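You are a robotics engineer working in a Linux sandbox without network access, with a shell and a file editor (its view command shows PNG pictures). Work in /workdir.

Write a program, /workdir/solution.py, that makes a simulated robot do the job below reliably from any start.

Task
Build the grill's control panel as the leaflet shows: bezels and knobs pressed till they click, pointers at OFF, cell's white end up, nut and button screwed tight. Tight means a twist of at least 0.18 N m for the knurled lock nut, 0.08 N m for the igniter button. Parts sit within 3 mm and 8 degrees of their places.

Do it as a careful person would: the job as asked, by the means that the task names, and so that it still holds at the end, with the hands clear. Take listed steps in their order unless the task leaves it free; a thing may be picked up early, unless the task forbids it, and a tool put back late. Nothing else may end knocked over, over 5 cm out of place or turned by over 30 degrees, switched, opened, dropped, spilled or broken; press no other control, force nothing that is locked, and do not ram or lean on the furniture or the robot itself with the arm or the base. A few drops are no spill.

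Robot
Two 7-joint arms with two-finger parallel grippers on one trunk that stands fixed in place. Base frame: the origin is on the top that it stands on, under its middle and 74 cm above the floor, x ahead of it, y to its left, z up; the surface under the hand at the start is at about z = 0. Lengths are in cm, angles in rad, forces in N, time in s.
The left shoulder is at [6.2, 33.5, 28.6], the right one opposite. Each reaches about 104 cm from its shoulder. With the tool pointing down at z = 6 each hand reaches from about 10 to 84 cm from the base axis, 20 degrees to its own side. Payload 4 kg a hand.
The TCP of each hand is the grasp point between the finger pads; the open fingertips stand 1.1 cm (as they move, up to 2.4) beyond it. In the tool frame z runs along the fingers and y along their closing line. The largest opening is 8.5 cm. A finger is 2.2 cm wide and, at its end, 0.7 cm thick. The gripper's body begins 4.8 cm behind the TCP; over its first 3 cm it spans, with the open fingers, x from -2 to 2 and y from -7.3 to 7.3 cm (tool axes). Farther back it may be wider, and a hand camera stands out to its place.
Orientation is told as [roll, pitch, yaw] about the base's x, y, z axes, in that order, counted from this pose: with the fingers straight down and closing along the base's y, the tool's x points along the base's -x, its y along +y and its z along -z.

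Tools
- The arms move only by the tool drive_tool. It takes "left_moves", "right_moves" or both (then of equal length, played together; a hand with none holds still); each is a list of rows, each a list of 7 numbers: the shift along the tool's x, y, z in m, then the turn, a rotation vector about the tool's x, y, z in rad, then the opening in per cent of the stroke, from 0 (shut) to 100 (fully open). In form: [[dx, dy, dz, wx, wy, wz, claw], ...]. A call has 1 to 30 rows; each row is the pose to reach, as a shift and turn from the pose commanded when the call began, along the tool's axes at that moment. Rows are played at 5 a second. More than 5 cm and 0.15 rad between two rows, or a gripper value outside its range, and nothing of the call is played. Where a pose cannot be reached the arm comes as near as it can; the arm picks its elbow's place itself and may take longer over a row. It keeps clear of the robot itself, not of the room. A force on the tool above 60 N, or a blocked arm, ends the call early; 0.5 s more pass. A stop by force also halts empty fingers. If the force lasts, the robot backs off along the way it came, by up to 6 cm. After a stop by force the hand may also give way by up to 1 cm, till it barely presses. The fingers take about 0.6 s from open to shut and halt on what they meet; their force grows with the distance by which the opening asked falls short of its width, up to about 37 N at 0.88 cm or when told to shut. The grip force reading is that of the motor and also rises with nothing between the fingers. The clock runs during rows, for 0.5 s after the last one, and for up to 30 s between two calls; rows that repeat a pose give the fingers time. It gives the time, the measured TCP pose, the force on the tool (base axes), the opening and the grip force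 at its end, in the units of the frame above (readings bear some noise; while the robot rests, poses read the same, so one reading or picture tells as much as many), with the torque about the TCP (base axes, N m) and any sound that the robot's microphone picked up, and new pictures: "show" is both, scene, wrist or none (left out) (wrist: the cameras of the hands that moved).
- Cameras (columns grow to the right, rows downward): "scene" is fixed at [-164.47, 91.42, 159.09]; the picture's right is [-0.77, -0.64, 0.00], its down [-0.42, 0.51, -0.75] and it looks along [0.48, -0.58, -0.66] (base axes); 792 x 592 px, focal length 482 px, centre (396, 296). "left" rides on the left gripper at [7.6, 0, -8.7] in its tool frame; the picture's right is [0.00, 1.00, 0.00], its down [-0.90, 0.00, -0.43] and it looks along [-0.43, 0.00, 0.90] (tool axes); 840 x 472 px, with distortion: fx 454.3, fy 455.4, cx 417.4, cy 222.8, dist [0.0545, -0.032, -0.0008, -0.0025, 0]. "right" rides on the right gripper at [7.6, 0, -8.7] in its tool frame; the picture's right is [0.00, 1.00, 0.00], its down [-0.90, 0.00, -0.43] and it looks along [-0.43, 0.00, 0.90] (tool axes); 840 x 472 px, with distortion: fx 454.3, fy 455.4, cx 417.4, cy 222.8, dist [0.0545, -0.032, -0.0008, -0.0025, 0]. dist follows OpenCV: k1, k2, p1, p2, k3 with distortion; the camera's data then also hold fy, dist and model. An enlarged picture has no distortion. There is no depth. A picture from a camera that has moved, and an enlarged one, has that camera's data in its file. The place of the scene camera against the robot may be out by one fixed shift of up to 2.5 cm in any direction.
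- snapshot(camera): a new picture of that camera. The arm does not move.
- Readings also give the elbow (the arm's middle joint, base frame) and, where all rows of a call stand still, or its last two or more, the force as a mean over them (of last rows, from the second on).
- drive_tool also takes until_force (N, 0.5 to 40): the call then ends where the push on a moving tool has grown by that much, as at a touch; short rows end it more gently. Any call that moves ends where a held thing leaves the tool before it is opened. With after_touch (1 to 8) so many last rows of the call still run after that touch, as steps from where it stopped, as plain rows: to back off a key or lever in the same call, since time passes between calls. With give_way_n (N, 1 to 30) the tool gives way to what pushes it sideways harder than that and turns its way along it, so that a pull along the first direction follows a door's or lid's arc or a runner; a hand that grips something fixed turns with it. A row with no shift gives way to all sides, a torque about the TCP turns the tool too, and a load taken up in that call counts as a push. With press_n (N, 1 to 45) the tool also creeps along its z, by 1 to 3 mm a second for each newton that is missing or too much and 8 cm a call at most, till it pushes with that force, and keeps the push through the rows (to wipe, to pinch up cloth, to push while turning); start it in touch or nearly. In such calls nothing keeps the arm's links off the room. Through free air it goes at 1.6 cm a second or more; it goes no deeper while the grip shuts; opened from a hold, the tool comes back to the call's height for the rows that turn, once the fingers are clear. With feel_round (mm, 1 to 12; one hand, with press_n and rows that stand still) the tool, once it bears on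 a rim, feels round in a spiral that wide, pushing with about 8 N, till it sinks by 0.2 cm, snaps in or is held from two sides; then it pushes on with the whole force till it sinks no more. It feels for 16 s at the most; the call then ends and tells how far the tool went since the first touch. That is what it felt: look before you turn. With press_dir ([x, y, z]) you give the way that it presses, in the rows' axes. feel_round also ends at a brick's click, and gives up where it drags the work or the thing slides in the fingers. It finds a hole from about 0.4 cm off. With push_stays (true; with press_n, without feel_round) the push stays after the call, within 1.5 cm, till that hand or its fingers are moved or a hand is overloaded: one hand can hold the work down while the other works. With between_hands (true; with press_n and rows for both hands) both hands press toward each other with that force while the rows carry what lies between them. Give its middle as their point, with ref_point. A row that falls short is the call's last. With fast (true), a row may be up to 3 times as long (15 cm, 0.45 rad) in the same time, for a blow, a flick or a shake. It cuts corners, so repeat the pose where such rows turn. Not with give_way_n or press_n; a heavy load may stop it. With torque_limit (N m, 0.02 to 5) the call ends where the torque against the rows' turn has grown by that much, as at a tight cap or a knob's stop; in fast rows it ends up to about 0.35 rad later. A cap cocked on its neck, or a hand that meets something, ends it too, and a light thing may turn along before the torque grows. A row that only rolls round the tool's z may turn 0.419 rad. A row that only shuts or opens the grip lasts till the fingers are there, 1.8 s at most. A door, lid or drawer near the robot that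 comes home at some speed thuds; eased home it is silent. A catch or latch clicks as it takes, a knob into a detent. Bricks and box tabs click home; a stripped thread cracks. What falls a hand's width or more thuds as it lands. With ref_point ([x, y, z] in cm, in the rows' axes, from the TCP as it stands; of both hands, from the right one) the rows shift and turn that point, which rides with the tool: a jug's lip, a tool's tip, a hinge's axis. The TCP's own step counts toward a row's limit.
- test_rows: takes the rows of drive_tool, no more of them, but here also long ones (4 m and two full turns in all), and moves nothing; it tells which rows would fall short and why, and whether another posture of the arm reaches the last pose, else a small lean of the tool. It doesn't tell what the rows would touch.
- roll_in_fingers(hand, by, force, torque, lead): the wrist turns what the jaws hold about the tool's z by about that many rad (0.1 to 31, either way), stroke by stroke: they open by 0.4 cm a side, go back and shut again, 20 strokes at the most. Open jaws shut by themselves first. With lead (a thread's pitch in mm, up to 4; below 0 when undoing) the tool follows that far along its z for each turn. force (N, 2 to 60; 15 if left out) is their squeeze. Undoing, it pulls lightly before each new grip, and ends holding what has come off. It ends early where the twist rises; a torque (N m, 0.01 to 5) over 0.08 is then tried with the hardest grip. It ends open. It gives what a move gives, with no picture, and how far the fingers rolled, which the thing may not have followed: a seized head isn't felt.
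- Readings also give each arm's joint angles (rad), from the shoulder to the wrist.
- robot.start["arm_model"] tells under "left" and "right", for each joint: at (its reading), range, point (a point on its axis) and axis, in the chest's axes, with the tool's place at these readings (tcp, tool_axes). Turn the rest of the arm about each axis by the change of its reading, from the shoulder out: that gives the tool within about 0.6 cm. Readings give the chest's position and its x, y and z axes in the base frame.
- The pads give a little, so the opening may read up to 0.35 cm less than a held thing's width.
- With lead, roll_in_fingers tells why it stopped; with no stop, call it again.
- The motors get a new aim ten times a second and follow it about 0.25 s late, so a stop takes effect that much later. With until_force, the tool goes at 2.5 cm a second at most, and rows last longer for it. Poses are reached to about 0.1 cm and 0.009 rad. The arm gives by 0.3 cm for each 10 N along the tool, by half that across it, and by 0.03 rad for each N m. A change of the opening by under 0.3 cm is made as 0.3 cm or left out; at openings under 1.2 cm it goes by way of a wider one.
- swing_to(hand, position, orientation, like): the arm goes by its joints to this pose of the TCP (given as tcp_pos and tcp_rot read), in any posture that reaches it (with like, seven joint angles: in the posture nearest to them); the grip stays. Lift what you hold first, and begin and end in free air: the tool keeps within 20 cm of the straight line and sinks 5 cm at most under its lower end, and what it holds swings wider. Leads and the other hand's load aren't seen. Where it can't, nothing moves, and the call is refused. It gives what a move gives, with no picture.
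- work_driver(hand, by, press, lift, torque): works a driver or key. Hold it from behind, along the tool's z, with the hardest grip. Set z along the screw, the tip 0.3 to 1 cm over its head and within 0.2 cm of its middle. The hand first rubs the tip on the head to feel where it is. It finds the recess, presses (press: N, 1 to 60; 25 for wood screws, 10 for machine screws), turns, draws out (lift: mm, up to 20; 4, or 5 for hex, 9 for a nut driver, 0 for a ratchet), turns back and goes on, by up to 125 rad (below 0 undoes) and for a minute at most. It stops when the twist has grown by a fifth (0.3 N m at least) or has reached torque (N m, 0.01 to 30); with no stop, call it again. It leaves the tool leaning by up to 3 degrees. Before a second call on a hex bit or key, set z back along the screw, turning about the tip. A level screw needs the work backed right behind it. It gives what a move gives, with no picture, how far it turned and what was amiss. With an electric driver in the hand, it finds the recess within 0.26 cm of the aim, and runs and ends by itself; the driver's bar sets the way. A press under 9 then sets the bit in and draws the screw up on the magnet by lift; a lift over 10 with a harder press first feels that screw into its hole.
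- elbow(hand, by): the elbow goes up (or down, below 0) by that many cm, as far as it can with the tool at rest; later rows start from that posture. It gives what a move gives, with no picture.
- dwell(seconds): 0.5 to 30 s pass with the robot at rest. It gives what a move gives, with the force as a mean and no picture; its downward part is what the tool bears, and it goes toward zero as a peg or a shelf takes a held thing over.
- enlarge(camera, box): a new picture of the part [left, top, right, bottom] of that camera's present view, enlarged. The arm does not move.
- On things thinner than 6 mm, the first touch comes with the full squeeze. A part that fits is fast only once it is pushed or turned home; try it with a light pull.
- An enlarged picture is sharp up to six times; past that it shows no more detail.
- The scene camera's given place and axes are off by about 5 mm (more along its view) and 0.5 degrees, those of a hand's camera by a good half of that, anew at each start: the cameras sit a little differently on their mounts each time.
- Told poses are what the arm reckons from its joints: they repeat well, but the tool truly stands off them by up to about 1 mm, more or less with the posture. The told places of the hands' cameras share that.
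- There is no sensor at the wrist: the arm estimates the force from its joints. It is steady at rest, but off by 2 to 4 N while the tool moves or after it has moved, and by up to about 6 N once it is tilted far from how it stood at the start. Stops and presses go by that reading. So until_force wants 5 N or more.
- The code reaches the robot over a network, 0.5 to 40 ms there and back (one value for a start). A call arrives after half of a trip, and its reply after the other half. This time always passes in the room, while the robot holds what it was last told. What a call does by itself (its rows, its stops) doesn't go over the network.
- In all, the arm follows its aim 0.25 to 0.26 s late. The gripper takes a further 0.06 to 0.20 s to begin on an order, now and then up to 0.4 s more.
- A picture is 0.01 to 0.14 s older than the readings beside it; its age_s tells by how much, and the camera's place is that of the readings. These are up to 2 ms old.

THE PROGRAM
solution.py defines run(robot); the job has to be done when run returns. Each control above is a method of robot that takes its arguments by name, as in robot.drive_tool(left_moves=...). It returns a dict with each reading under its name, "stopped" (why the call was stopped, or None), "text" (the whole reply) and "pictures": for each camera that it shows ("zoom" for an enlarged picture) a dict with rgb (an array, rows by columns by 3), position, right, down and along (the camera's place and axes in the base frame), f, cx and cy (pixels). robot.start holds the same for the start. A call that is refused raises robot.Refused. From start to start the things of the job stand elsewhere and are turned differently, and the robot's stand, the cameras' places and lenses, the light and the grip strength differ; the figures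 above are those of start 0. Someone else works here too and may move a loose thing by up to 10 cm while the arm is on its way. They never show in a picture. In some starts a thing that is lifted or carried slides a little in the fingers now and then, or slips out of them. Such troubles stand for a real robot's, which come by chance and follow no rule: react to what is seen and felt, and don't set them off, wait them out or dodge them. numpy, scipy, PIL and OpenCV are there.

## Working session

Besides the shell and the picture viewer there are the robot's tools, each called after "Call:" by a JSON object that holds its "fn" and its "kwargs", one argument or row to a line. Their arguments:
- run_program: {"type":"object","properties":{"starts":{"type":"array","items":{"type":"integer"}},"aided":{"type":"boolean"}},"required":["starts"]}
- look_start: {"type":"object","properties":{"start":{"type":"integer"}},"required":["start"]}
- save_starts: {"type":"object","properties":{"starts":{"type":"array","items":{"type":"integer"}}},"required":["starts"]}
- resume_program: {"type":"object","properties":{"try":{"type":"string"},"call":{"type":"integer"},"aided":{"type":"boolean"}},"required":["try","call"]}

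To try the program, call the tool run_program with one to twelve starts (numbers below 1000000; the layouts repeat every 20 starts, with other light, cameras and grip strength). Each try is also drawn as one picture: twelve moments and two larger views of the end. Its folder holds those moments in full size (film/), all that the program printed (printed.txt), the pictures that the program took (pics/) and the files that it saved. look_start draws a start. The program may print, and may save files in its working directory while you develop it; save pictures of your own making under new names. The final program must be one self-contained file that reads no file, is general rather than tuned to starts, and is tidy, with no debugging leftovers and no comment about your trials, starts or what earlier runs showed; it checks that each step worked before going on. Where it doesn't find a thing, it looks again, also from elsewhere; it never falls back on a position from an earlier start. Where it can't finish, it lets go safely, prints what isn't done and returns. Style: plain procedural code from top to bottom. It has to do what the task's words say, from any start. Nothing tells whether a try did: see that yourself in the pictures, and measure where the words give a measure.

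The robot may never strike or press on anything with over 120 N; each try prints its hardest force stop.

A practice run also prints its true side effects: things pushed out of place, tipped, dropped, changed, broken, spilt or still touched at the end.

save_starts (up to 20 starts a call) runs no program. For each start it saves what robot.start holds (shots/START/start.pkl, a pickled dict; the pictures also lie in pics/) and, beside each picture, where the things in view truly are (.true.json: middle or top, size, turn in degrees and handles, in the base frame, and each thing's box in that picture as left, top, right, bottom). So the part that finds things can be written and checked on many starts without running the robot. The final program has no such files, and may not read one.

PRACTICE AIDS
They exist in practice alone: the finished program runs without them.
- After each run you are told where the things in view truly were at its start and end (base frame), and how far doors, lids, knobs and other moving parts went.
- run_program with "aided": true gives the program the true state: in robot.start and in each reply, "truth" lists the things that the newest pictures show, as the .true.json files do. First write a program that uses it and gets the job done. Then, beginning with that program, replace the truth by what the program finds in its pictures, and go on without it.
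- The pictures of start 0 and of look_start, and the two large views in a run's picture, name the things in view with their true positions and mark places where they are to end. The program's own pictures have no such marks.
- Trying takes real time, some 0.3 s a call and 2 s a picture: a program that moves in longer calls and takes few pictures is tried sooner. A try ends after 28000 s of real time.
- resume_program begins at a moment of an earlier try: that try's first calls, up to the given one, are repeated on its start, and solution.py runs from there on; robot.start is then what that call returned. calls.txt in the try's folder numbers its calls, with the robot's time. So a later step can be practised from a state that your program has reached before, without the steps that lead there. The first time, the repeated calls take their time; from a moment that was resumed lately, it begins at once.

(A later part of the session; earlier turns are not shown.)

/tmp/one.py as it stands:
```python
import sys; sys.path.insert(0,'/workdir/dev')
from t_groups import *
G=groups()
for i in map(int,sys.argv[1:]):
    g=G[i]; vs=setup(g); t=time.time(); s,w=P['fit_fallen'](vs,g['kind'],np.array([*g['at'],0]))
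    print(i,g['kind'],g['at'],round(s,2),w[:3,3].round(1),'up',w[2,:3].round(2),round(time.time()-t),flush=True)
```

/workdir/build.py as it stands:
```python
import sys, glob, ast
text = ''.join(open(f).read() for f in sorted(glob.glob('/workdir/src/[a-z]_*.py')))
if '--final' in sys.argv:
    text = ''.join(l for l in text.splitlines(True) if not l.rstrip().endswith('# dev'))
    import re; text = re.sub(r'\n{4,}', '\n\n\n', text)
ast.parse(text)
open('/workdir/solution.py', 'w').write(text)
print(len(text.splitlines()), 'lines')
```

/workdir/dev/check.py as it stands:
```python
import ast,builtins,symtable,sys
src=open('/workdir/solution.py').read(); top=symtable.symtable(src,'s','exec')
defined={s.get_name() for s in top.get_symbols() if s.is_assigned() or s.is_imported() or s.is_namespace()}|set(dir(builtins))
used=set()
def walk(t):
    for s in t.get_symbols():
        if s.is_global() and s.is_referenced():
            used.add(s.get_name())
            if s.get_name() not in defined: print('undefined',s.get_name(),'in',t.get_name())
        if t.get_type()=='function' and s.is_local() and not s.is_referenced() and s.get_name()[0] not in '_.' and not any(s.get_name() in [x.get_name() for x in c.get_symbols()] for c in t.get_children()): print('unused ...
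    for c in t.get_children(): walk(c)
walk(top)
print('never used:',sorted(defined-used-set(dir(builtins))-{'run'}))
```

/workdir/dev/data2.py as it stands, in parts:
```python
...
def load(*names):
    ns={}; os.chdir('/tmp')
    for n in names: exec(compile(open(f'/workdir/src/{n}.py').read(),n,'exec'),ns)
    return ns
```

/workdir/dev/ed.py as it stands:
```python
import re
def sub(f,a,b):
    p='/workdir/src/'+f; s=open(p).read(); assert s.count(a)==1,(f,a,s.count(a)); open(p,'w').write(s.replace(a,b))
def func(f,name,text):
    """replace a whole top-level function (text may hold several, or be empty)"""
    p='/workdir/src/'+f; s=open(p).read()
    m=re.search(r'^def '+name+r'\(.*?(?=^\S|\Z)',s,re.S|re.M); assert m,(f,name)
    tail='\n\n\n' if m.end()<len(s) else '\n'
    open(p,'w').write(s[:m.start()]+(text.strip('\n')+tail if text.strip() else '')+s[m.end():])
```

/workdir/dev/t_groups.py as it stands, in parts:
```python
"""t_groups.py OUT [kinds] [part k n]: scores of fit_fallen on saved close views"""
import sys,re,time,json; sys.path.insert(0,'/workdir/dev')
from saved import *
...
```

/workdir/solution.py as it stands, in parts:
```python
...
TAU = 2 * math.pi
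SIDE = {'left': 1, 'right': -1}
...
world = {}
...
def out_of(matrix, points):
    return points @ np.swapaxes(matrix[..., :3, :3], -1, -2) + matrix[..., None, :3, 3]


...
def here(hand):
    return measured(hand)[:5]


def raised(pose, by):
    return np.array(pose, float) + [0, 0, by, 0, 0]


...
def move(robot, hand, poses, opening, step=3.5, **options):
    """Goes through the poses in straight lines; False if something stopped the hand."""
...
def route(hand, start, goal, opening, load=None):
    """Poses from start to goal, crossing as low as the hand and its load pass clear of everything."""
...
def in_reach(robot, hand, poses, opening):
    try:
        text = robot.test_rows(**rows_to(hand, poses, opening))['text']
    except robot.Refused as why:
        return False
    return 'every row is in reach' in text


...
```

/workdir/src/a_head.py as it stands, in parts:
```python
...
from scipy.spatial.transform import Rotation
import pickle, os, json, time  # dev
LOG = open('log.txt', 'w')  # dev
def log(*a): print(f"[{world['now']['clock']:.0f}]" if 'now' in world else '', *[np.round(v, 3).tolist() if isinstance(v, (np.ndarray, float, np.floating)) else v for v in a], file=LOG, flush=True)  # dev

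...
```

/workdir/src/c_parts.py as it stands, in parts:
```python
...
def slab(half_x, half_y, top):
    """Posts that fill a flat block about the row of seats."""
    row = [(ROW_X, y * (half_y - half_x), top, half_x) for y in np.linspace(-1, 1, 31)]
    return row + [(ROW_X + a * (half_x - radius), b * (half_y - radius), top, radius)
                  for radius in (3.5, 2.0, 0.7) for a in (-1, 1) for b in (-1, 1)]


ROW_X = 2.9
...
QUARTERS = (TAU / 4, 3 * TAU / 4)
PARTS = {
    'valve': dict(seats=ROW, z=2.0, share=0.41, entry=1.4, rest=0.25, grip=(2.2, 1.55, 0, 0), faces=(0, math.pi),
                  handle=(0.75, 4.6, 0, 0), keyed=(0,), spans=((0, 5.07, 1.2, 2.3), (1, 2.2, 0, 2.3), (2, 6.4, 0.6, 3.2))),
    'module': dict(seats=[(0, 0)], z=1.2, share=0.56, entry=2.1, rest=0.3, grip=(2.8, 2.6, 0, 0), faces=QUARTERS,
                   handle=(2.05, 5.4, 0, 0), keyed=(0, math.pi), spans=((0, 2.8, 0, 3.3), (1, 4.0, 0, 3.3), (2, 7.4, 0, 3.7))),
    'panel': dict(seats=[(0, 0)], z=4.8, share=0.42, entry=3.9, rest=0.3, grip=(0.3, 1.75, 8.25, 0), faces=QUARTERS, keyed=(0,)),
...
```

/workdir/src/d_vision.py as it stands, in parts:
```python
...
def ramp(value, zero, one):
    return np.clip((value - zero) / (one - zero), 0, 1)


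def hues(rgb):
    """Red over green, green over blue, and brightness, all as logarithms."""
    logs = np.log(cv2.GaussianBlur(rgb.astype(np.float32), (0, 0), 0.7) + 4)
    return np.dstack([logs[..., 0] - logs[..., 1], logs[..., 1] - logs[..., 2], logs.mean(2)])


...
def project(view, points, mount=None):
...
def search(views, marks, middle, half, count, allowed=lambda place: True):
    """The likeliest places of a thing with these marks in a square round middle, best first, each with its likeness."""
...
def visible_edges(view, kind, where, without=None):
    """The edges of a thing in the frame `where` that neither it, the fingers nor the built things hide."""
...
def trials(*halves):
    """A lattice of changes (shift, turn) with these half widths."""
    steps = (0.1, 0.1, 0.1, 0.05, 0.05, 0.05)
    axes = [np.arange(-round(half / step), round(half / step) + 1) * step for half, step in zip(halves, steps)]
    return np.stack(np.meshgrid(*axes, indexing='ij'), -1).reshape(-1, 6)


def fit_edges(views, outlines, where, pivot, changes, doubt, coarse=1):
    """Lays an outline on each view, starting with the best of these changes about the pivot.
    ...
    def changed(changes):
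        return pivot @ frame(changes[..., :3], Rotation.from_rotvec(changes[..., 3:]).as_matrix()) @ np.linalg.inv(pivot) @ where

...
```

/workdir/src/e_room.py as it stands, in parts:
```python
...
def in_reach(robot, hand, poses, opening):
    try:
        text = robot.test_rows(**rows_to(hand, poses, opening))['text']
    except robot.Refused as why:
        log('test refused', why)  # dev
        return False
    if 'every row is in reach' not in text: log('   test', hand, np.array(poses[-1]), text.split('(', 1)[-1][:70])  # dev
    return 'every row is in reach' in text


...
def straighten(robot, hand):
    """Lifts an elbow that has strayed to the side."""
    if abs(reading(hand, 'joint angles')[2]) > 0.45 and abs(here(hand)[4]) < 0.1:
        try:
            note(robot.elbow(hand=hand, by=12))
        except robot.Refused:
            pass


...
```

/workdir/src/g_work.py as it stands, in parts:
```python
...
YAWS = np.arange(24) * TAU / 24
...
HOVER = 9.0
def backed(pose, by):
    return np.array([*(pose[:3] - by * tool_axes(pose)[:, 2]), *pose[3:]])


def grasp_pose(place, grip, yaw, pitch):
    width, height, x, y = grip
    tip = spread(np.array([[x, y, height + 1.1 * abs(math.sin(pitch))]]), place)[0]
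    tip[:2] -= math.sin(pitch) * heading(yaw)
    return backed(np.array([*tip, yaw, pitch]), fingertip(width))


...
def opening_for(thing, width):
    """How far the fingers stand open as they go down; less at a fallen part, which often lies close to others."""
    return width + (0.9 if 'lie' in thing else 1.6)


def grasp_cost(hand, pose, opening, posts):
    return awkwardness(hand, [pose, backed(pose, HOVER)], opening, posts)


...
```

```bash
cd /workdir && cat > /tmp/e4.py <<'E'
import sys; sys.path.insert(0,'/workdir/dev')
from ed import *
sub('b_motion.py',"""    except robot.Refused as why:
        log('swing refused', hand, np.array(pose), why)  # dev""","""    except robot.Refused:
        log('swing refused', hand, np.array(pose), sys.exc_info()[1])  # dev""")
sub('e_room.py',"""    except robot.Refused as why:
        log('test refused', why)  # dev""","""    except robot.Refused:
        log('test refused', sys.exc_info()[1])  # dev""")
sub('a_head.py',"import pickle, os, json, time  # dev","import pickle, os, json, time, sys  # dev")
E
python3 /tmp/e4.py; python3 build.py --final; awk 'length>130 {print NR": "length": "$0}' solution.py; python3 -m pyflakes solution.py 2>&1 | head; grep -n "^import\|^from" solution.py
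```

```text
1649 lines
352: 132:     'jig': slab(6.1, 25.5, 1.2) + [(ROW_X, y, 3.2, 1.0) for y in np.arange(-21.0, 21.1)] + [(x, 13.5, 2.9, 0.7) for x in (4.5, 6.0)]
384: 132:     'knob': dict(seats=ROW, z=6.8, share=0.38, entry=1.6, rest=0.45, grip=(4.5, 1.2, 0, 0), keyed=(0,), spans=((2, 3.15, 0, 1.6),)),
574: 135:         return np.concatenate([project(view, out_of(changed(changes), edges[:, :3] + along * edges[:, 3:])) + [0, k * len(view['rgb'])]
605: 131:         share, found = fit_edges(views, [visible_edges(view, kind, where, without) for view in views], where, pivot, starts, doubt)
617: 135:     turns, sides, redness = np.arange(-180, 180) * TAU / 360, np.linspace(-0.4, 0.4, 41), hues(view['rgb']) @ np.float32([1.3, 0.3, 0])
672: 133:         return share * (0.2 + 0.8 * colour) * ramp(in_sight, 0.08, 0.25) * ramp(out_of(where, points)[:, 2].min(), -1.0, -0.3), where
713: 135:             moved, seen = (cv2.warpPerspective(a, warp, size, flags=cv2.INTER_LINEAR | cv2.WARP_INVERSE_MAP) for a in (image2, valid2))
910: 139:                     share, where = fit_edges([view], [ring(0.45, 3.2, 24)], where, where, trials(0.1, 0.1, 0, 0, 0, 0), (1, 1, 0, 0, 0, 0))
1020: 141:         costs = [math.dist(view['position'], place[:3]) - min([apart] + [math.dist(view['position'], other['position']) for other in chosen])
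1101: 131:             spots[:0] = [place for _, place in search(close or views, marks, spot, 2.4, 2) if math.dist(place[:2], spot[:2]) > 1.2]
1260: 132:         again = {arm: np.array([grasp_cost(arm, grasp_pose([*spots[k], 0, 0], grip, yaw, 0), grip[0] + 1.6, posts) for yaw in YAWS])
1283: 133:             grips.append(((width, max(z - 1, floor), x, y), math.atan2(across[1], across[0]) + np.array(QUARTERS), -52 + 8 * abs(y)))
1297: 136:             cost = grasp_cost(hand, pose, opening_for(thing, grip[0]), posts) + 0.3 * (hand != world['working']) + 3 * thing['failures']
1323: 138:                 if in_reach(robot, hand, way + route(hand, hover, raised(end, PARTS[kind]['entry'] + 4), grip[0], load) + [end], grip[0]):
1411: 135:             move(robot, hand, [raised(pose, 1 + 2 * abs(pitch)), raised(backed(pose, HOVER + 4 * large), 2 * abs(pitch))], 0, step=2.5)
1466: 136:             end = next((pose for pose in spare[:12] if in_reach(robot, hand, route(hand, here(hand), pose, 0, load), 0)), load['taken'])
python3.13: No module named pyflakes
5:import itertools
6:import math
8:import cv2
9:import numpy as np
10:from scipy import ndimage
11:from scipy.optimize import least_squares
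12:from scipy.spatial.distance import cdist
13:from scipy.spatial.transform import Rotation
```

```bash
cd /workdir && cat > /tmp/e5.py <<'E'
import sys; sys.path.insert(0,'/workdir/dev')
from ed import *
sub('c_parts.py',"""    'jig': slab(6.1, 25.5, 1.2) + [(ROW_X, y, 3.2, 1.0) for y in np.arange(-21.0, 21.1)] + [(x, 13.5, 2.9, 0.7) for x in (4.5, 6.0)]
""","""    'jig': slab(6.1, 25.5, 1.2) + [(ROW_X, y, 3.2, 1.0) for y in np.arange(-21.0, 21.1)]
           + [(x, 13.5, 2.9, 0.7) for x in (4.5, 6.0)]
""")
sub('c_parts.py',"keyed=(0,), spans=((2, 3.15, 0, 1.6),)),","keyed=(0,),\n                 spans=((2, 3.15, 0, 1.6),)),")
sub('d_vision.py',"""        return np.concatenate([project(view, out_of(changed(changes), edges[:, :3] + along * edges[:, 3:])) + [0, k * len(view['rgb'])]
""","""        moved = changed(changes)
        return np.concatenate([project(view, out_of(moved, edges[:, :3] + along * edges[:, 3:])) + [0, k * len(view['rgb'])]
""")
sub('d_vision.py',"""        share, found = fit_edges(views, [visible_edges(view, kind, where, without) for view in views], where, pivot, starts, doubt)
""","""        outlines = [visible_edges(view, kind, where, without) for view in views]
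        share, found = fit_edges(views, outlines, where, pivot, starts, doubt)
""")
sub('d_vision.py',"""    turns, sides, redness = np.arange(-180, 180) * TAU / 360, np.linspace(-0.4, 0.4, 41), hues(view['rgb']) @ np.float32([1.3, 0.3, 0])
""","""    turns, sides = np.arange(-180, 180) * TAU / 360, np.linspace(-0.4, 0.4, 41)
    redness = hues(view['rgb']) @ np.float32([1.3, 0.3, 0])
""")
sub('d_vision.py',"""        return share * (0.2 + 0.8 * colour) * ramp(in_sight, 0.08, 0.25) * ramp(out_of(where, points)[:, 2].min(), -1.0, -0.3), where
""","""        lowest = out_of(where, points)[:, 2].min()
        return share * (0.2 + 0.8 * colour) * ramp(in_sight, 0.08, 0.25) * ramp(lowest, -1.0, -0.3), where
""")
sub('d_vision.py',"""            moved, seen = (cv2.warpPerspective(a, warp, size, flags=cv2.INTER_LINEAR | cv2.WARP_INVERSE_MAP) for a in (image2, valid2))
""","""            moved, seen = (cv2.warpPerspective(layer, warp, size, flags=cv2.INTER_LINEAR | cv2.WARP_INVERSE_MAP)
                           for layer in (image2, valid2))
""")
sub('f_survey.py',"""where, where, trials(0.1, 0.1, 0, 0, 0, 0), (1, 1, 0, 0, 0, 0))
""","""where, where,
                                             trials(0.1, 0.1, 0, 0, 0, 0), (1, 1, 0, 0, 0, 0))
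""")
sub('f_survey.py',"""        costs = [math.dist(view['position'], place[:3]) - min([apart] + [math.dist(view['position'], other['position']) for other in chosen])
                 for view in views]
""","""        costs = [math.dist(view['position'], place[:3])
                 - min([apart] + [math.dist(view['position'], other['position']) for other in chosen]) for view in views]
""")
sub('f_survey.py',"""            spots[:0] = [place for _, place in search(close or views, marks, spot, 2.4, 2) if math.dist(place[:2], spot[:2]) > 1.2]
""","""            around = search(close or views, marks, spot, 2.4, 2)
            spots[:0] = [place for _, place in around if math.dist(place[:2], spot[:2]) > 1.2]
""")
sub('g_work.py',"""        again = {arm: np.array([grasp_cost(arm, grasp_pose([*spots[k], 0, 0], grip, yaw, 0), grip[0] + 1.6, posts) for yaw in YAWS])
                 for arm in SIDE}
""","""        grasps = [grasp_pose([*spots[k], 0, 0], grip, yaw, 0) for yaw in YAWS]
        again = {arm: np.array([grasp_cost(arm, pose, grip[0] + 1.6, posts) for pose in grasps]) for arm in SIDE}
""")
sub('g_work.py',"""            grips.append(((width, max(z - 1, floor), x, y), math.atan2(across[1], across[0]) + np.array(QUARTERS), -52 + 8 * abs(y)))
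""","""            yaws = math.atan2(across[1], across[0]) + np.array(QUARTERS)
            grips.append(((width, max(z - 1, floor), x, y), yaws, -52 + 8 * abs(y)))
""")
sub('g_work.py',"""            cost = grasp_cost(hand, pose, opening_for(thing, grip[0]), posts) + 0.3 * (hand != world['working']) + 3 * thing['failures']
""","""            cost = grasp_cost(hand, pose, opening_for(thing, grip[0]), posts)
            cost += 0.3 * (hand != world['working']) + 3 * thing['failures']
""")
sub('g_work.py',"""                if in_reach(robot, hand, way + route(hand, hover, raised(end, PARTS[kind]['entry'] + 4), grip[0], load) + [end], grip[0]):
""","""                onward = route(hand, hover, raised(end, PARTS[kind]['entry'] + 4), grip[0], load)
                if in_reach(robot, hand, way + onward + [end], grip[0]):
""")
sub('g_work.py',"""            move(robot, hand, [raised(pose, 1 + 2 * abs(pitch)), raised(backed(pose, HOVER + 4 * large), 2 * abs(pitch))], 0, step=2.5)
""","""            clear = 2 * abs(pitch)
            move(robot, hand, [raised(pose, 1 + clear), raised(backed(pose, HOVER + 4 * large), clear)], 0, step=2.5)
""")
sub('g_work.py',"""            end = next((pose for pose in spare[:12] if in_reach(robot, hand, route(hand, here(hand), pose, 0, load), 0)), load['taken'])
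""","""            reached = (pose for pose in spare[:12] if in_reach(robot, hand, route(hand, here(hand), pose, 0, load), 0))
            end = next(reached, load['taken'])
""")
E
python3 /tmp/e5.py; python3 build.py --final; awk 'length>130 {print NR": "length}' solution.py; python3 dev/check.py | grep -v ^unused; python3 build.py; cp solution.py bak/solution_040.py; OMP_NUM_THREADS=1 python3 /tmp/one.py 139 124
```

```text
1663 lines
never used: []
1726 lines
139 bezel [ 46.3  -15.41   0.  ] 0.43 [ 46.2 -14.8   2.6] up [-1.   -0.04 -0.01] 6
124 valve [48.23  22.038  0.   ] 0.44 [48.2 23.9  1.7] up [-0.52 -0.81  0.27] 25
```

Call:
{"fn": "run_program", "kwargs": {
  "starts": [99,100,101,102,103,104,105]
}}

```text
start 99: the program ran to its end; ended at 1397 s after 861 calls; force stops 0; side effects: none; picture: runs/040_start99/film.png
truly, at the start (base frame, cm): control panel middle [45.0, 0.2, 1.7], turned -88.0 degrees; gas valve middle [24.0, 31.6, 3.2], turned 74.0 degrees; gas valve middle [48.9, 30.3, 3.2], turned 61.0 degrees; gas valve middle [37.8, 45.1, 3.2], turned 38.0 degrees; gas valve middle [10.6, -0.2, 3.2], turned -147.0 degrees; igniter module middle [24.4, 39.3, 3.7], turned 42.0 degrees; igniter cell middle [40.7, 32.9, 2.5], turned -25.0 degrees; knob bezel middle [28.6, -32.5, 0.7], turned -112.0 degrees; control knob middle [28.0, -49.4, 1.6], turned -178.0 degrees; knob bezel middle [47.9, -30.8, 0.7], turned -1.0 degrees; control knob middle [38.7, -41.1, 1.6], turned 50.0 degrees; knob bezel middle [56.9, -33.3, 0.7], turned 112.0 degrees; control knob middle [55.0, -45.5, 1.6], turned 8.0 degrees; knurled lock nut middle [48.6, 39.8, 0.5], turned 8.0 degrees; igniter button middle [49.7, 46.2, 1.3], turned -75.0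 degrees; leaflet middle [64.2, -4.5, 13.3], turned -90.0 degrees
truly, at the end (base frame, cm): control panel middle [30.0, -1.0, 6.5], turned -90.0 degrees; gas valve middle [31.2, -9.4, 5.2], turned -90.0 degrees; gas valve middle [31.2, -19.5, 5.2], turned -90.0 degrees; knob bezel middle [30.0, -9.5, 6.6], turned -27.0 degrees; control knob middle [30.0, -19.5, 8.4], turned -89.0 degrees; knob bezel middle [30.0, -19.5, 6.6], turned -37.0 degrees; control knob middle [30.0, -9.5, 8.4], turned -90.0 degrees; control knob middle [30.0, 7.5, 8.4], turned -89.0 degrees; control knob middle [30.0, 17.5, 8.4], turned -89.0 degrees; knurled lock nut middle [27.1, -1.0, 6.8], turned -56.0 degrees; igniter button middle [27.1, -1.0, 8.9], turned -146.0 degrees; kebab skewer middle [25.1, 61.1, 9.1], turned -90.0 degrees; kebab skewer middle [25.1, 56.4, 9.1], turned -90.0 degrees; kebab skewer middle [25.1, 52.1, 9.1], turned -90.0 degrees; kebab skewer middle [30.1, 60.9, 9.1], turned -90.0 degrees; kebab skewer middle [30.1, 56.6, 9.1], turned -90.0 degrees

start 100: the program ran to its end; ended at 3455 s after 1624 calls; force stops 0; side effects: none; picture: runs/040_start100/film.png
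truly, at the start (base frame, cm): control panel middle [44.8, 14.2, 1.7], turned -91.0 degrees; gas valve middle [50.4, 48.1, 3.2], turned -5.0 degrees; gas valve middle [18.3, 10.2, 3.2], turned -55.0 degrees; igniter module middle [45.6, 60.6, 3.7], turned -57.0 degrees; knob bezel middle [12.5, -13.5, 0.7], turned 109.0 degrees; knob bezel middle [33.2, -17.0, 0.7], turned -22.0 degrees; control knob middle [23.3, -31.9, 1.6], turned -48.0 degrees; knob bezel middle [47.4, -16.0, 0.7], turned 174.0 degrees; control knob middle [37.1, -25.6, 1.6], turned 62.0 degrees; knob bezel middle [65.5, -10.8, 0.7], turned 107.0 degrees; control knob middle [54.6, -24.3, 1.6], turned 93.0 degrees; knurled lock nut middle [61.3, 47.4, 0.5], turned 168.0 degrees; igniter button middle [58.4, 53.8, 1.3], turned 147.0 degrees; leaflet middle [62.1, 17.6, 13.3], turned -89.0 degrees
truly, at the end (base frame, cm): control panel middle [30.0, 14.0, 6.5], turned -90.0 degrees; gas valve middle [31.2, -4.5, 5.2], turned -90.0 degrees; igniter module middle [27.1, 14.0, 4.9], turned 88.0 degrees; knob bezel middle [30.1, 32.5, 6.6], turned 36.0 degrees; control knob middle [30.0, 5.5, 8.4], turned -90.0 degrees; knob bezel middle [30.0, 5.5, 6.6], turned 174.0 degrees; control knob middle [30.0, 22.5, 8.4], turned -91.0 degrees; knob bezel middle [30.0, -4.5, 6.6], turned 168.0 degrees; control knob middle [30.0, 32.5, 8.4], turned -89.0 degrees; knurled lock nut middle [27.1, 14.0, 6.8], turned 100.0 degrees; igniter button middle [27.1, 14.0, 8.9], turned 85.0 degrees; kebab skewer middle [25.1, 71.4, 9.1], turned -90.0 degrees; kebab skewer middle [25.1, 76.1, 9.1], turned -90.0 degrees; rub tin middle [7.5, -55.5, 0.8], turned -6.0 degrees; smoking chips carton middle [21.5, -56.0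, 0.8], turned 5.0 degrees

start 101: the program ran to its end; ended at 1355 s after 825 calls; force stops 0; side effects: none; picture: runs/040_start101/film.png
truly, at the start (base frame, cm): control panel middle [45.3, 4.9, 1.7], turned -92.0 degrees; gas valve middle [50.9, 46.1, 3.2], turned 56.0 degrees; gas valve middle [6.9, 23.6, 3.2], turned 53.0 degrees; igniter module middle [30.3, 35.3, 3.7], turned 81.0 degrees; igniter cell middle [39.9, 55.0, 2.5], turned -161.0 degrees; control knob middle [18.5, -44.5, 1.6], turned -168.0 degrees; knob bezel middle [37.3, -28.6, 0.7], turned -76.0 degrees; control knob middle [25.8, -36.1, 1.6], turned -113.0 degrees; knob bezel middle [45.8, -25.9, 0.7], turned 176.0 degrees; control knob middle [41.4, -38.4, 1.6], turned -176.0 degrees; knob bezel middle [62.7, -25.2, 0.7], turned 168.0 degrees; control knob middle [59.1, -44.6, 1.6], turned 147.0 degrees; knurled lock nut middle [46.3, 33.6, 0.5], turned -3.0 degrees; igniter button middle [52.0, 52.5, 1.3], turned 75.0 degrees; leaflet middle [63.9, 4.0, 13.3], turned -90.0 degrees
truly, at the end (base frame, cm): control panel middle [30.0, 4.1, 6.5], turned -90.0 degrees; gas valve middle [31.2, 22.5, 5.2], turned -90.0 degrees; gas valve middle [31.2, 12.5, 5.2], turned -90.0 degrees; igniter module middle [27.1, 4.0, 4.9], turned 89.0 degrees; knob bezel middle [30.0, 22.6, 6.6], turned 79.0 degrees; control knob middle [30.0, -14.4, 8.4], turned -89.0 degrees; knob bezel middle [30.0, -4.4, 6.6], turned -1.0 degrees; control knob middle [30.0, -4.5, 8.4], turned -90.0 degrees; control knob middle [30.0, 22.5, 8.4], turned -90.0 degrees; knob bezel middle [30.0, -14.4, 6.6], turned -134.0 degrees; control knob middle [30.0, 12.5, 8.4], turned -90.0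 degrees; igniter button middle [27.1, 4.0, 8.9], turned 5.0 degrees; kebab skewer middle [25.1, 66.1, 9.1], turned -90.0 degrees; rub tin middle [7.5, -65.5, 0.8], turned -6.0 degrees; smoking chips carton middle [21.5, -66.0, 0.8], turned 5.0 degrees

start 102: the program ran to its end; ended at 1705 s after 940 calls; force stops 0; side effects: none; picture: runs/040_start102/film.png
truly, at the start (base frame, cm): control panel middle [45.2, -26.0, 1.7], turned -90.0 degrees; gas valve middle [10.3, 7.1, 3.2], turned 71.0 degrees; gas valve middle [21.5, 4.7, 3.2], turned 178.0 degrees; gas valve middle [58.4, 16.5, 3.2], turned -162.0 degrees; gas valve middle [7.7, -11.5, 3.2], turned 142.0 degrees; igniter module middle [47.5, 6.0, 3.7], turned -118.0 degrees; igniter cell middle [35.8, 16.2, 2.5], turned -94.0 degrees; knob bezel middle [8.0, -45.7, 0.7], turned -8.0 degrees; control knob middle [12.4, -72.1, 1.6], turned -126.0 degrees; knob bezel middle [27.7, -60.8, 0.7], turned -63.0 degrees; control knob middle [22.0, -72.2, 1.6], turned -123.0 degrees; knob bezel middle [37.5, -60.0, 0.7], turned 3.0 degrees; control knob middle [36.4, -67.2, 1.6], turned 174.0 degrees; knob bezel middle [48.4, -54.9, 0.7], turned -93.0 degrees; control knob middle [58.5, -64.8, 1.6], turned -26.0 degrees; knurled lock nut middle [59.1, 7.8, 0.5], turned -17.0 degrees
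truly, at the end (base frame, cm): control panel middle [30.0, -26.0, 6.5], turned -90.0 degrees; gas valve middle [31.2, -34.6, 5.2], turned -90.0 degrees; gas valve middle [31.2, -7.5, 5.2], turned -90.0 degrees; gas valve middle [31.2, -17.4, 5.2], turned -90.0 degrees; igniter module middle [27.1, -26.0, 4.9], turned -92.0 degrees; knob bezel middle [30.0, -44.5, 6.6], turned 133.0 degrees; control knob middle [30.0, -17.4, 8.4], turned -89.0 degrees; knob bezel middle [30.0, -17.5, 6.6], turned 57.0 degrees; control knob middle [30.0, -7.5, 8.4], turned -92.0 degrees; knob bezel middle [30.0, -34.5, 6.6], turned 93.0 degrees; control knob middle [30.0, -34.6, 8.4], turned -89.0 degrees; knob bezel middle [30.0, -7.5, 6.6], turned -3.0 degrees; control knob middle [30.0, -44.5, 8.4], turned -90.0 degrees; knurled lock nut middle [27.1, -26.0, 6.8], turned -43.0 degrees; igniter button middle [27.1, -26.0, 8.9], turned 79.0 degrees; kebab skewer middle [25.1, 36.1, 9.1], turned -90.0 degrees

start 103: the program ran to its end; ended at 1350 s after 798 calls; force stops 0; side effects: none; picture: runs/040_start103/film.png
truly, at the start (base frame, cm): control panel middle [44.7, -6.0, 1.7], turned -88.0 degrees; gas valve middle [13.9, 12.6, 3.2], turned -54.0 degrees; gas valve middle [42.5, 24.6, 3.2], turned 66.0 degrees; gas valve middle [15.3, 4.8, 3.2], turned 111.0 degrees; igniter module middle [51.3, 25.6, 3.7], turned 87.0 degrees; igniter cell middle [55.1, 38.8, 2.5], turned -119.0 degrees; knob bezel middle [16.6, -25.2, 0.7], turned -159.0 degrees; knob bezel middle [32.1, -40.8, 0.7], turned -61.0 degrees; knob bezel middle [44.3, -36.8, 0.7], turned -87.0 degrees; control knob middle [42.1, -52.1, 1.6], turned -106.0 degrees; knob bezel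 middle [64.8, -36.7, 0.7], turned 25.0 degrees; control knob middle [50.9, -47.4, 1.6], turned -57.0 degrees; knurled lock nut middle [57.8, 26.8, 0.5], turned 165.0 degrees; igniter button middle [38.0, 40.9, 1.3], turned 174.0 degrees; leaflet middle [63.9, -5.8, 13.3], turned -88.0 degrees; kebab skewer middle [30.1, 47.1, 9.1], turned -90.0 degrees
truly, at the end (base frame, cm): control panel middle [30.0, -6.0, 6.5], turned -90.0 degrees; gas valve middle [31.2, -24.5, 5.2], turned -90.0 degrees; gas valve middle [31.2, -14.5, 5.2], turned -90.0 degrees; knob bezel middle [30.0, -24.5, 6.6], turned -144.0 degrees; control knob middle [30.0, -24.5, 8.4], turned -90.0 degrees; knob bezel middle [30.1, 12.5, 6.6], turned 14.0 degrees; control knob middle [30.0, -14.5, 8.4], turned -90.0 degrees; knob bezel middle [30.1, 2.5, 6.6], turned -10.0 degrees; control knob middle [30.0, 2.5, 8.4], turned -90.0 degrees; knob bezel middle [30.0, -14.5, 6.6], turned 114.0 degrees; control knob middle [30.0, 12.5, 8.4], turned -89.0 degrees; igniter button middle [27.1, -6.0, 8.9], turned 102.0 degrees; kebab skewer middle [25.1, 56.1, 9.1], turned -90.0 degrees; kebab skewer middle [25.1, 51.4, 9.1], turned -90.0 degrees; kebab skewer middle [30.1, 55.9, 9.1], turned -90.0 degrees; kebab skewer middle [25.1, 47.1, 9.1], turned -90.0 degrees

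start 104: the program ran to its end; ended at 1473 s after 873 calls; force stops 0; side effects: none; picture: runs/040_start104/film.png
truly, at the start (base frame, cm): control panel middle [44.2, -1.9, 1.7], turned -91.0 degrees; gas valve middle [33.7, 46.5, 3.2], turned -55.0 degrees; gas valve middle [41.5, 30.8, 3.2], turned 68.0 degrees; gas valve middle [15.3, 28.5, 3.2], turned -148.0 degrees; igniter module middle [62.6, 45.4, 3.7], turned -33.0 degrees; igniter cell middle [35.0, 53.3, 2.5], turned -27.0 degrees; knob bezel middle [17.5, -30.7, 0.7], turned -94.0 degrees; control knob middle [18.1, -42.5, 1.6], turned -156.0 degrees; control knob middle [32.4, -43.0, 1.6], turned -149.0 degrees; knob bezel middle [41.2, -31.2, 0.7], turned -87.0 degrees; control knob middle [42.1, -40.0, 1.6], turned 91.0 degrees; knob bezel middle [53.8, -31.8, 0.7], turned -88.0 degrees; control knob middle [53.9, -48.2, 1.6], turned 76.0 degrees; knurled lock nut middle [52.8, 30.7, 0.5], turned -33.0 degrees; igniter button middle [45.2, 48.1, 1.3], turned 106.0 degrees; leaflet middle [63.0, 1.2, 13.3], turned -92.0 degrees
truly, at the end (base frame, cm): control panel middle [30.0, -0.9, 6.5], turned -90.0 degrees; gas valve middle [31.2, -19.5, 5.2], turned -90.0 degrees; gas valve middle [31.2, 7.5, 5.2], turned -90.0 degrees; gas valve middle [31.2, 17.5, 5.2], turned -90.0 degrees; gas valve middle [31.2, -9.5, 5.2], turned -90.0 degrees; knob bezel middle [30.0, -9.4, 6.6], turned -79.0 degrees; control knob middle [30.0, -19.5, 8.4], turned -89.0 degrees; knob bezel middle [30.0, -19.4, 6.6], turned -22.0 degrees; control knob middle [30.0, 7.5, 8.4], turned -90.0 degrees; knob bezel middle [30.0, 7.6, 6.6], turned -28.0 degrees; control knob middle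 [30.0, 17.5, 8.4], turned -91.0 degrees; knob bezel middle [30.0, 17.6, 6.6], turned -28.0 degrees; control knob middle [30.0, -9.5, 8.4], turned -90.0 degrees; knurled lock nut middle [27.1, -1.0, 6.8], turned -108.0 degrees; igniter button middle [27.1, -1.0, 8.9], turned 32.0 degrees; kebab skewer middle [25.1, 61.1, 9.1], turned -90.0 degrees

start 105: the program ran to its end; ended at 1515 s after 897 calls; force stops 0; side effects: none; picture: runs/040_start105/film.png
truly, at the start (base frame, cm): control panel middle [45.4, 5.0, 1.7], turned -88.0 degrees; gas valve middle [29.7, 36.3, 3.2], turned -156.0 degrees; gas valve middle [7.7, 19.1, 3.2], turned -45.0 degrees; knob bezel middle [5.7, -16.6, 0.7], turned -118.0 degrees; control knob middle [22.2, -38.5, 1.6], turned 61.0 degrees; knob bezel middle [23.0, -26.7, 0.7], turned -113.0 degrees; control knob middle [35.3, -35.9, 1.6], turned -28.0 degrees; knob bezel middle [42.8, -26.4, 0.7], turned 165.0 degrees; control knob middle [36.7, -43.7, 1.6], turned 54.0 degrees; knob bezel middle [59.5, -27.3, 0.7], turned -88.0 degrees; control knob middle [55.2, -45.3, 1.6], turned 86.0 degrees; knurled lock nut middle [58.8, 33.0, 0.5], turned 49.0 degrees; igniter button middle [57.1, 51.5, 1.3], turned -27.0 degrees; leaflet middle [64.1, 3.5, 13.3], turned -90.0 degrees; kebab skewer middle [25.1, 66.1, 9.1], turned -90.0 degrees
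truly, at the end (base frame, cm): control panel middle [30.0, 4.0, 6.5], turned -90.0 degrees; gas valve middle [31.2, -4.4, 5.2], turned -89.0 degrees; gas valve middle [31.2, 12.6, 5.2], turned -90.0 degrees; gas valve middle [31.2, -14.4, 5.2], turned -90.0 degrees; igniter module middle [27.1, 4.0, 4.9], turned -92.0 degrees; knob bezel middle [30.0, -4.5, 6.6], turned -73.0 degrees; control knob middle [30.0, -14.4, 8.4], turned -90.0 degrees; knob bezel middle [30.0, -14.5, 6.6], turned -128.0 degrees; control knob middle [30.0, 22.6, 8.4], turned -90.0 degrees; knob bezel middle [30.0, 12.5, 6.6], turned -165.0 degrees; control knob middle [30.0, 12.6, 8.4], turned -89.0 degrees; knob bezel middle [30.0, 22.5, 6.6], turned -33.0 degrees; control knob middle [30.0, -4.4, 8.4], turned -88.0 degrees; knurled lock nut middle [27.1, 4.0, 6.8], turned -10.0 degrees; igniter button middle [27.1, 4.0, 8.9], turned -98.0 degrees; kebab skewer middle [25.1, 66.1, 9.1], turned -90.0 degrees
```

```bash
cd /workdir; cat > dev/sum.sh <<'E'
for d in runs/$1_start*; do l=$d/log.txt; echo "== $d: $(grep -c '  grip' $l) picks, drops: $(grep DROPPED $l | awk '{printf "%s ", $3}') slid $(grep -c SLID $l), nogrip $(grep -c 'NO GRIP' $l), noplan $(grep -c 'NO PLAN' $l), gone $(grep -c 'sight .* None' $l); $(tail -1 $l); $(cat $d/printed.txt | head -3)"; done
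E
bash dev/sum.sh 040; grep -v "fallen? \|   test\|^\[[0-9]*\] found [a-eg-z]\|rolled\|press\|snap\|held \[\|seated\|lowered\|on top" runs/040_start100/log.txt | cut -c1-150 | head -110
```

```text
== runs/040_start100: 31 picks, drops: valve valve valve knob  slid 1, nogrip 3, noplan 0, gone 3; [3455] END 0 left; 
== runs/040_start101: 23 picks, drops: bezel  slid 1, nogrip 0, noplan 0, gone 0; [1355] END 0 left; 
== runs/040_start102: 23 picks, drops: valve valve  slid 0, nogrip 0, noplan 0, gone 0; [1705] END 0 left; 
== runs/040_start103: 19 picks, drops:  slid 1, nogrip 0, noplan 0, gone 0; [1350] END 0 left; 
== runs/040_start104: 23 picks, drops:  slid 0, nogrip 0, noplan 0, gone 0; [1473] END 0 left; 
== runs/040_start105: 24 picks, drops: valve  slid 0, nogrip 1, noplan 0, gone 0; [1515] END 0 left; 
== runs/040_start99: 22 picks, drops:  slid 0, nogrip 0, noplan 0, gone 0; [1397] END 0 left; 
[58] jig [(0.96, [26.98, 14.44, 0.0, 0.0]), (0.48, [42.8, -1.0, 0.0, 3.25])]
[105] calibrated left 30 median miss 0.022 [-0.158, -0.144, -0.062] [7.177, -3.115, 5.187] [27.202, 13.903, 0.0, -0.004]
[154] calibrated right 20 median miss 0.013 [0.067, 0.237, -0.384] [2.278, 0.28, 6.154] [27.133, 14.059, 0.0, -0.004]
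[166] wall 74 posts 3248
[201] choose valve (2.9, 18.5) left at [50.424, 46.917, 0.0, 1.511] yaw 4.653 pitch 0 w 2.2 cost 7.105  end [30.172, 32.392, 6.027, 3.138, 0.0]
[206]   sight valve [50.383, 46.991, -0.0, 1.486] [0.989, 0.561] 
[214]   grip 2.19 49.6 [-0.043, 0.029, -0.057, -0.0, -0.003] [-2.0, 0.5, 1.3]
[222]   STOP left stopped in row 2 (left hand): the held thing left the tool; the commanded pose is now the  [30.18, 32.47, 9.73, 3.142, 0.0] [30.127,
[222]   NOT ABOVE [0.053, 0.085, 1.851, 0.004, -0.0]
[227]   DROPPED valve [33.16, 32.4, 23.72, 3.142, -0.002]
[229]   truth []
[324] found fallen valve 0.411 [34.782, 31.647, 4.557] []
[367] choose valve (2.9, 18.5) left at [33.592, 31.759, 1.36, 0.0] yaw 1.571 pitch 0 w 0.75 cost -37.978 relay end [23.008, 51.009, 7.109, 2.356, 0.0]
[371]   sight fallen 0.483 [0.054, -0.025, -0.006] []
[377]   grip 0.65 48.7 [-0.021, 0.009, -0.052, 0.002, -0.005] [0.0, -0.5, -0.1]
[388]   put down [0.028, 0.011, 0.072, 0.0, -0.002]
[403] choose valve (2.9, 18.5) left at [17.356, 9.536, 0.0, 0.587] yaw 3.729 pitch 0 w 2.2 cost 6.936  end [30.172, 32.392, 6.027, 3.138, 0.0]
[407]   sight valve [17.3, 9.425, 0.0, 0.61] [0.989, 0.56] 
[416]   grip 2.19 49.7 [0.02, -0.035, -0.017, 0.001, 0.005] [-0.5, 0.4, 1.1]
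[435] choose valve (2.9, 8.5) left at [23.022, 51.042, 0.0, 0.702] yaw 3.843 pitch 0 w 2.2 cost 0.285  end [30.134, 22.392, 6.027, 3.138, 0.0]
[442]   sight valve [23.018, 51.019, 0.0, 0.75] [0.989, 0.469] 
[448]   grip 2.19 49.4 [-0.028, -0.029, 0.043, 0.001, -0.002] [-1.7, -1.0, 1.9]
[463] choose valve (2.9, -8.5) left at [35.172, 50.771, 0.0, 1.852] yaw 4.994 pitch 0 w 2.2 cost 0.621  end [30.07, 5.392, 6.027, 3.138, 0.0]
[469]   sight valve [35.138, 50.855, 0.0, 1.898] [0.991, 0.549] 
[478]   grip 2.19 50.3 [-0.058, 0.015, -0.017, 0.0, -0.003] [-1.5, 0.7, 3.2]
[509] choose valve (2.9, -18.5) right at [18.376, 23.661, 0.0, 5.195] yaw 8.337 pitch 0 w 2.2 cost 9.098  end [29.959, -4.453, 6.027, 3.138, 0.0]
[515]   sight valve [18.192, 23.762, 0.0, -1.064] [0.992, 0.507] 
[524]   grip 2.19 49.8 [-0.052, 0.008, -0.057, -0.0, -0.005] [0.1, 0.8, 1.1]
[525]   STOP right stopped in row 5 (right hand): the held thing left the tool; the commanded pose is now the [18.22, 23.79, 13.11, 2.077, 0.005] [18.
[525]   DROPPED valve [18.22, 23.79, 13.11, 2.077, 0.005]
[528]   truth []
[679] found fallen valve 0.473 [23.154, 32.056, 1.576] []
[725] choose valve (2.9, -18.5) left at [21.829, 34.381, -4.225, 1.631] yaw 1.631 pitch 0.95 w 0.75 cost -27.758 relay end [24.308, 50.65, 6.828, 2.88
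[733]   sight fallen 0.497 [0.117, 0.056, -0.001] []
[737]   STOP left stopped in row 10 (left hand): the force on the tool changed by as much as was asked; the  [21.89, 36.9, 3.53, 1.635, 0.948] [21.907
[737]   NO GRIP [-0.017, 1.237, 0.815, 0.009, -0.002] 
[747] choose valve (2.9, -18.5) left at [21.974, 34.438, -4.239, 1.626] yaw 1.626 pitch 0.95 w 0.75 cost -17.055 relay end [24.31, 50.649, 6.825, 2.88
[755]   sight fallen 0.505 [-0.004, 0.025, -0.001] []
[760]   STOP left stopped in row 10 (left hand): the force on the tool changed by as much as was asked; the  [21.88, 36.86, 3.41, 1.628, 0.951] [21.87
[760]   NO GRIP [0.002, 1.173, 0.706, -0.001, 0.001] 
[765]   truth []
[842] found fallen valve 0.478 [23.308, 31.904, 1.482] []
[885] choose valve (2.9, -18.5) right at [21.983, 34.23, -4.31, 1.631] yaw 4.772 pitch 0.3 w 0.75 cost -19.529 relay end [14.95, 12.819, 6.069, 5.236,
[891]   sight fallen 0.454 [-0.138, 0.048, -0.01] []
[897]   grip 0.65 48.5 [-0.06, -0.002, 0.061, -0.003, 0.004] [-1.2, 0.4, 1.4]
[902]    posture right [15.03, 12.87, 15.17, 5.238, 1.142] [-0.007, 1.265, -1.203, 2.269, 0.419, -0.103, 1.096]
[909]   put down [0.052, 0.043, 0.343, -0.011, 0.0]
[922] choose valve (2.9, -18.5) right at [15.975, 11.043, 0.0, 6.71] yaw 9.852 pitch 0 w 2.2 cost 6.994  end [29.959, -4.453, 6.027, 3.138, 0.0]
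[928]   sight valve None [0.0, 0.088] False
[932]   truth []
[1111] found fallen valve 0.492 [15.116, 15.317, 1.007] []
[1148] choose valve (2.9, -18.5) right at [13.051, 17.027, -4.4, 1.986] yaw 5.128 pitch -0.15 w 5.07 cost -23.832 relay end [44.383, -35.316, 3.228, 3
[1155]   sight fallen 0.437 [-0.07, -0.109, -0.065] []
[1163]   grip 0.0 39.8 [0.024, 0.021, 0.068, -0.001, 0.002] [1.4, 1.8, 3.2]
[1163]   NO GRIP [0.024, 0.021, 0.068, -0.001, 0.002] 
[1170]   truth []
[1263] found fallen valve 0.423 [15.39, 7.955, 1.003] []
[1300] choose valve (2.9, -18.5) right at [13.241, 9.555, -4.4, 2.037] yaw 5.179 pitch -0.3 w 0.75 cost -33.147 relay end [43.252, -34.748, 6.482, 3.9
[1306]   sight fallen 0.488 [0.13, -0.088, -0.073] []
[1315]   grip 0.65 49.4 [-0.043, -0.016, -0.042, -0.002, 0.0] [-0.3, 1.8, 3.6]
[1316]   STOP right stopped in row 5 (right hand): the held thing left the tool; the commanded pose is now the [11.9, 12.24, 12.09, 5.178, -0.298] [11
[1316]   DROPPED valve [11.9, 12.24, 12.09, 5.178, -0.298]
[1320]   truth []
[1501] found fallen valve 0.505 [9.191, 18.931, 1.02] []
[1501] choose valve (2.9, -18.5) right at [6.77, 20.082, -4.4, 2.234] yaw 5.375 pitch 0.3 w 0.75 cost -20.987 relay end [45.437, -32.563, 6.166, 3.927
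[1536]   sight fallen 0.552 [0.029, -0.049, -0.05] []
[1544]   grip 0.65 49.1 [0.017, -0.051, -0.032, -0.006, 0.003] [0.5, -1.3, 1.5]
[1551]    posture right [45.43, -32.48, 15.22, 3.927, 1.152] [-1.566, 1.33, -1.25, 2.407, -0.602, -0.04, 2.234]
[1558]   put down [0.062, 0.02, -0.33, 0.014, 0.0]
[1571] choose valve (2.9, -18.5) right at [44.033, -33.967, 0.0, 5.486] yaw 8.627 pitch 0 w 2.2 cost 5.754  end [29.959, -4.453, 6.027, 3.138, 0.0]
[1575]   sight valve None [0.671, 0.196] False
[1578]   truth []
[1675] found fallen valve 0.469 [47.015, -32.701, 0.878] []
[1712] choose valve (2.9, -18.5) right at [47.911, -30.172, -4.4, 0.767] yaw 3.908 pitch -0.3 w 0.75 cost -35.582 relay end [55.381, -17.071, 6.452, 4
[1716]   sight fallen 0.418 [-0.113, -0.178, 0.007] []
[1724]   grip 0.65 48.5 [-0.009, 0.049, -0.022, 0.003, 0.005] [0.3, 0.8, 1.5]
[1730]    posture right [55.42, -17.17, 15.44, 4.179, 1.151] [-0.988, 1.318, -1.251, 2.128, -0.494, -0.049, 1.988]
[1737]   put down [0.083, -0.014, -0.002, 0.001, -0.001]
[1750] choose valve (2.9, -18.5) right at [55.984, -16.028, 0.0, 5.767] yaw 8.908 pitch 0 w 2.2 cost 5.762  end [29.959, -4.453, 6.027, 3.138, 0.0]
[1753]   sight valve [56.154, -16.034, 0.0, -0.532] [0.991, 0.495] 
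[1762]   grip 2.19 49.7 [-0.014, -0.006, 0.033, 0.002, -0.001] [0.2, 0.3, -0.4]
[1790] choose module (0, 0) left at [45.773, 60.541, 0.0, 3.751] yaw 5.322 pitch 0 w 2.8 cost 0.3  end [27.202, 13.903, 6.237, 1.567, 0.0]
[1795]   sight module [45.722, 60.64, -0.0, -2.574] [0.994, 0.774] 
[1803]   grip 2.81 49.5 [-0.022, 0.1, -0.017, -0.002, 0.005] [-0.8, -0.5, 2.0]
[1832] choose panel (0, 0) left at [42.023, 14.059, 0.0, -0.012] yaw 1.559 pitch 0 w 0.3 cost 5.446  end [35.452, 13.872, 9.05, 1.567, 0.0]
[1836]   sight panel [42.044, 14.11, -0.0, -0.016] [1.0, 0.547] 
[1854]   grip 0.27 45.7 [-0.023, 0.052, 0.0, 0.0, 0.004] [-2.0, 0.1, 2.6]
[1879] choose nut (0, 0) left at [61.4, 47.303, 0.0, 0.0] yaw 4.712 pitch 0 w 3.35 cost 1.773  end [27.202, 13.903, 8.906, 3.661, 0.0]
[1884]   sight nut [61.351, 47.352, -0.0, -0.0] [1.0, 0.722] 
[1892]   grip 3.32 49.4 [0.049, -0.042, -0.016, -0.001, 0.004] [-1.9, -0.4, 1.3]
[2066] choose cell (0, 0) left at [32.05, 46.185, 0.0, 0.0] yaw 1.571 pitch 0 w 1.4 cost 4.667  end [27.202, 13.903, 10.306, 0.52, 0.0]
[2070]   sight cell [32.19, 46.344, -0.0, 0.0] [0.994, 0.777] 
[2079]   grip 1.39 49.8 [0.03, -0.074, -0.016, -0.005, 0.002] [-1.5, 0.2, 0.9]
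[2096] choose button (0, 0) left at [58.364, 53.725, 0.0, 0.0] yaw 1.833 pitch 0 w 2.85 cost 1.107  end [27.202, 13.903, 10.483, 0.782, 0.0]
[2101]   sight button [58.535, 53.75, 0.0, -0.0] [1.0, 0.778] 
[2110]   grip 2.84 49.6 [-0.025, 0.06, 0.017, 0.001, -0.004] [-1.0, 0.0, 1.4]
[2281] choose bezel (2.9, 18.5) left at [33.189, -17.055, 0.0, 0.0] yaw 1.309 pitch 0 w 5.7 cost 0.575  end [30.172, 32.392, 8.419, 2.352, 0.0]
[2287]   sight bezel [33.223, -17.146, -0.0, 0.0] [1.0, 0.428] 
[2296]   grip 5.76 49.5 [-0.023, -0.044, -0.029, 0.003, 0.001] [-0.4, 0.1, 0.4]
[2326]   STOP left stopped in row 1 (left hand): the held thing left the tool; the commanded pose is now the  [30.33, 32.34, 11.68, 2.344, -0.009] [30
[2329] choose bezel (2.9, 8.5) left at [12.357, -13.587, 0.0, 0.0] yaw 0.524 pitch 0 w 5.7 cost 1.702  end [30.134, 22.392, 8.419, 0.782, 0.0]
[2335]   sight bezel [12.492, -13.547, -0.0, 0.0] [1.0, 0.456] 
[2343]   grip 5.68 50.1 [0.038, 0.027, 0.051, -0.007, 0.003] [-1.0, 1.3, 4.4]
[2372]   STOP left stopped in row 1 (left hand): the held thing left the tool; the commanded pose is now the  [30.14, 22.46, 11.71, 0.78, 0.003] [30.1
[2390] choose bezel (2.9, -8.5) right at [47.343, -16.067, 0.0, 0.0] yaw 2.88 pitch 0 w 5.7 cost 0.321  end [29.999, 5.547, 8.419, 2.876, 0.0]
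[2392]   sight bezel [47.447, -15.985, -0.0, 0.0] [0.931, 0.462] 
[2401]   grip 5.71 50.3 [0.073, 0.055, 0.071, 0.0, 0.004] [0.2, 1.1, 1.2]
[2428]   STOP right stopped in row 1 (right hand): the held thing left the tool; the commanded pose is now the [30.15, 5.5, 11.16, 2.869, -0.002] [30.
[2432] choose bezel (2.9, -18.5) right at [65.616, -10.857, 0.0, 0.0] yaw 1.047 pitch -0.3 w 5.7 cost 7.004 relay end [43.924, -16.285, 2.735, 1.309, 
[2440]   sight bezel [65.476, -10.826, -0.0, 0.0] [1.0, 0.608] 
```

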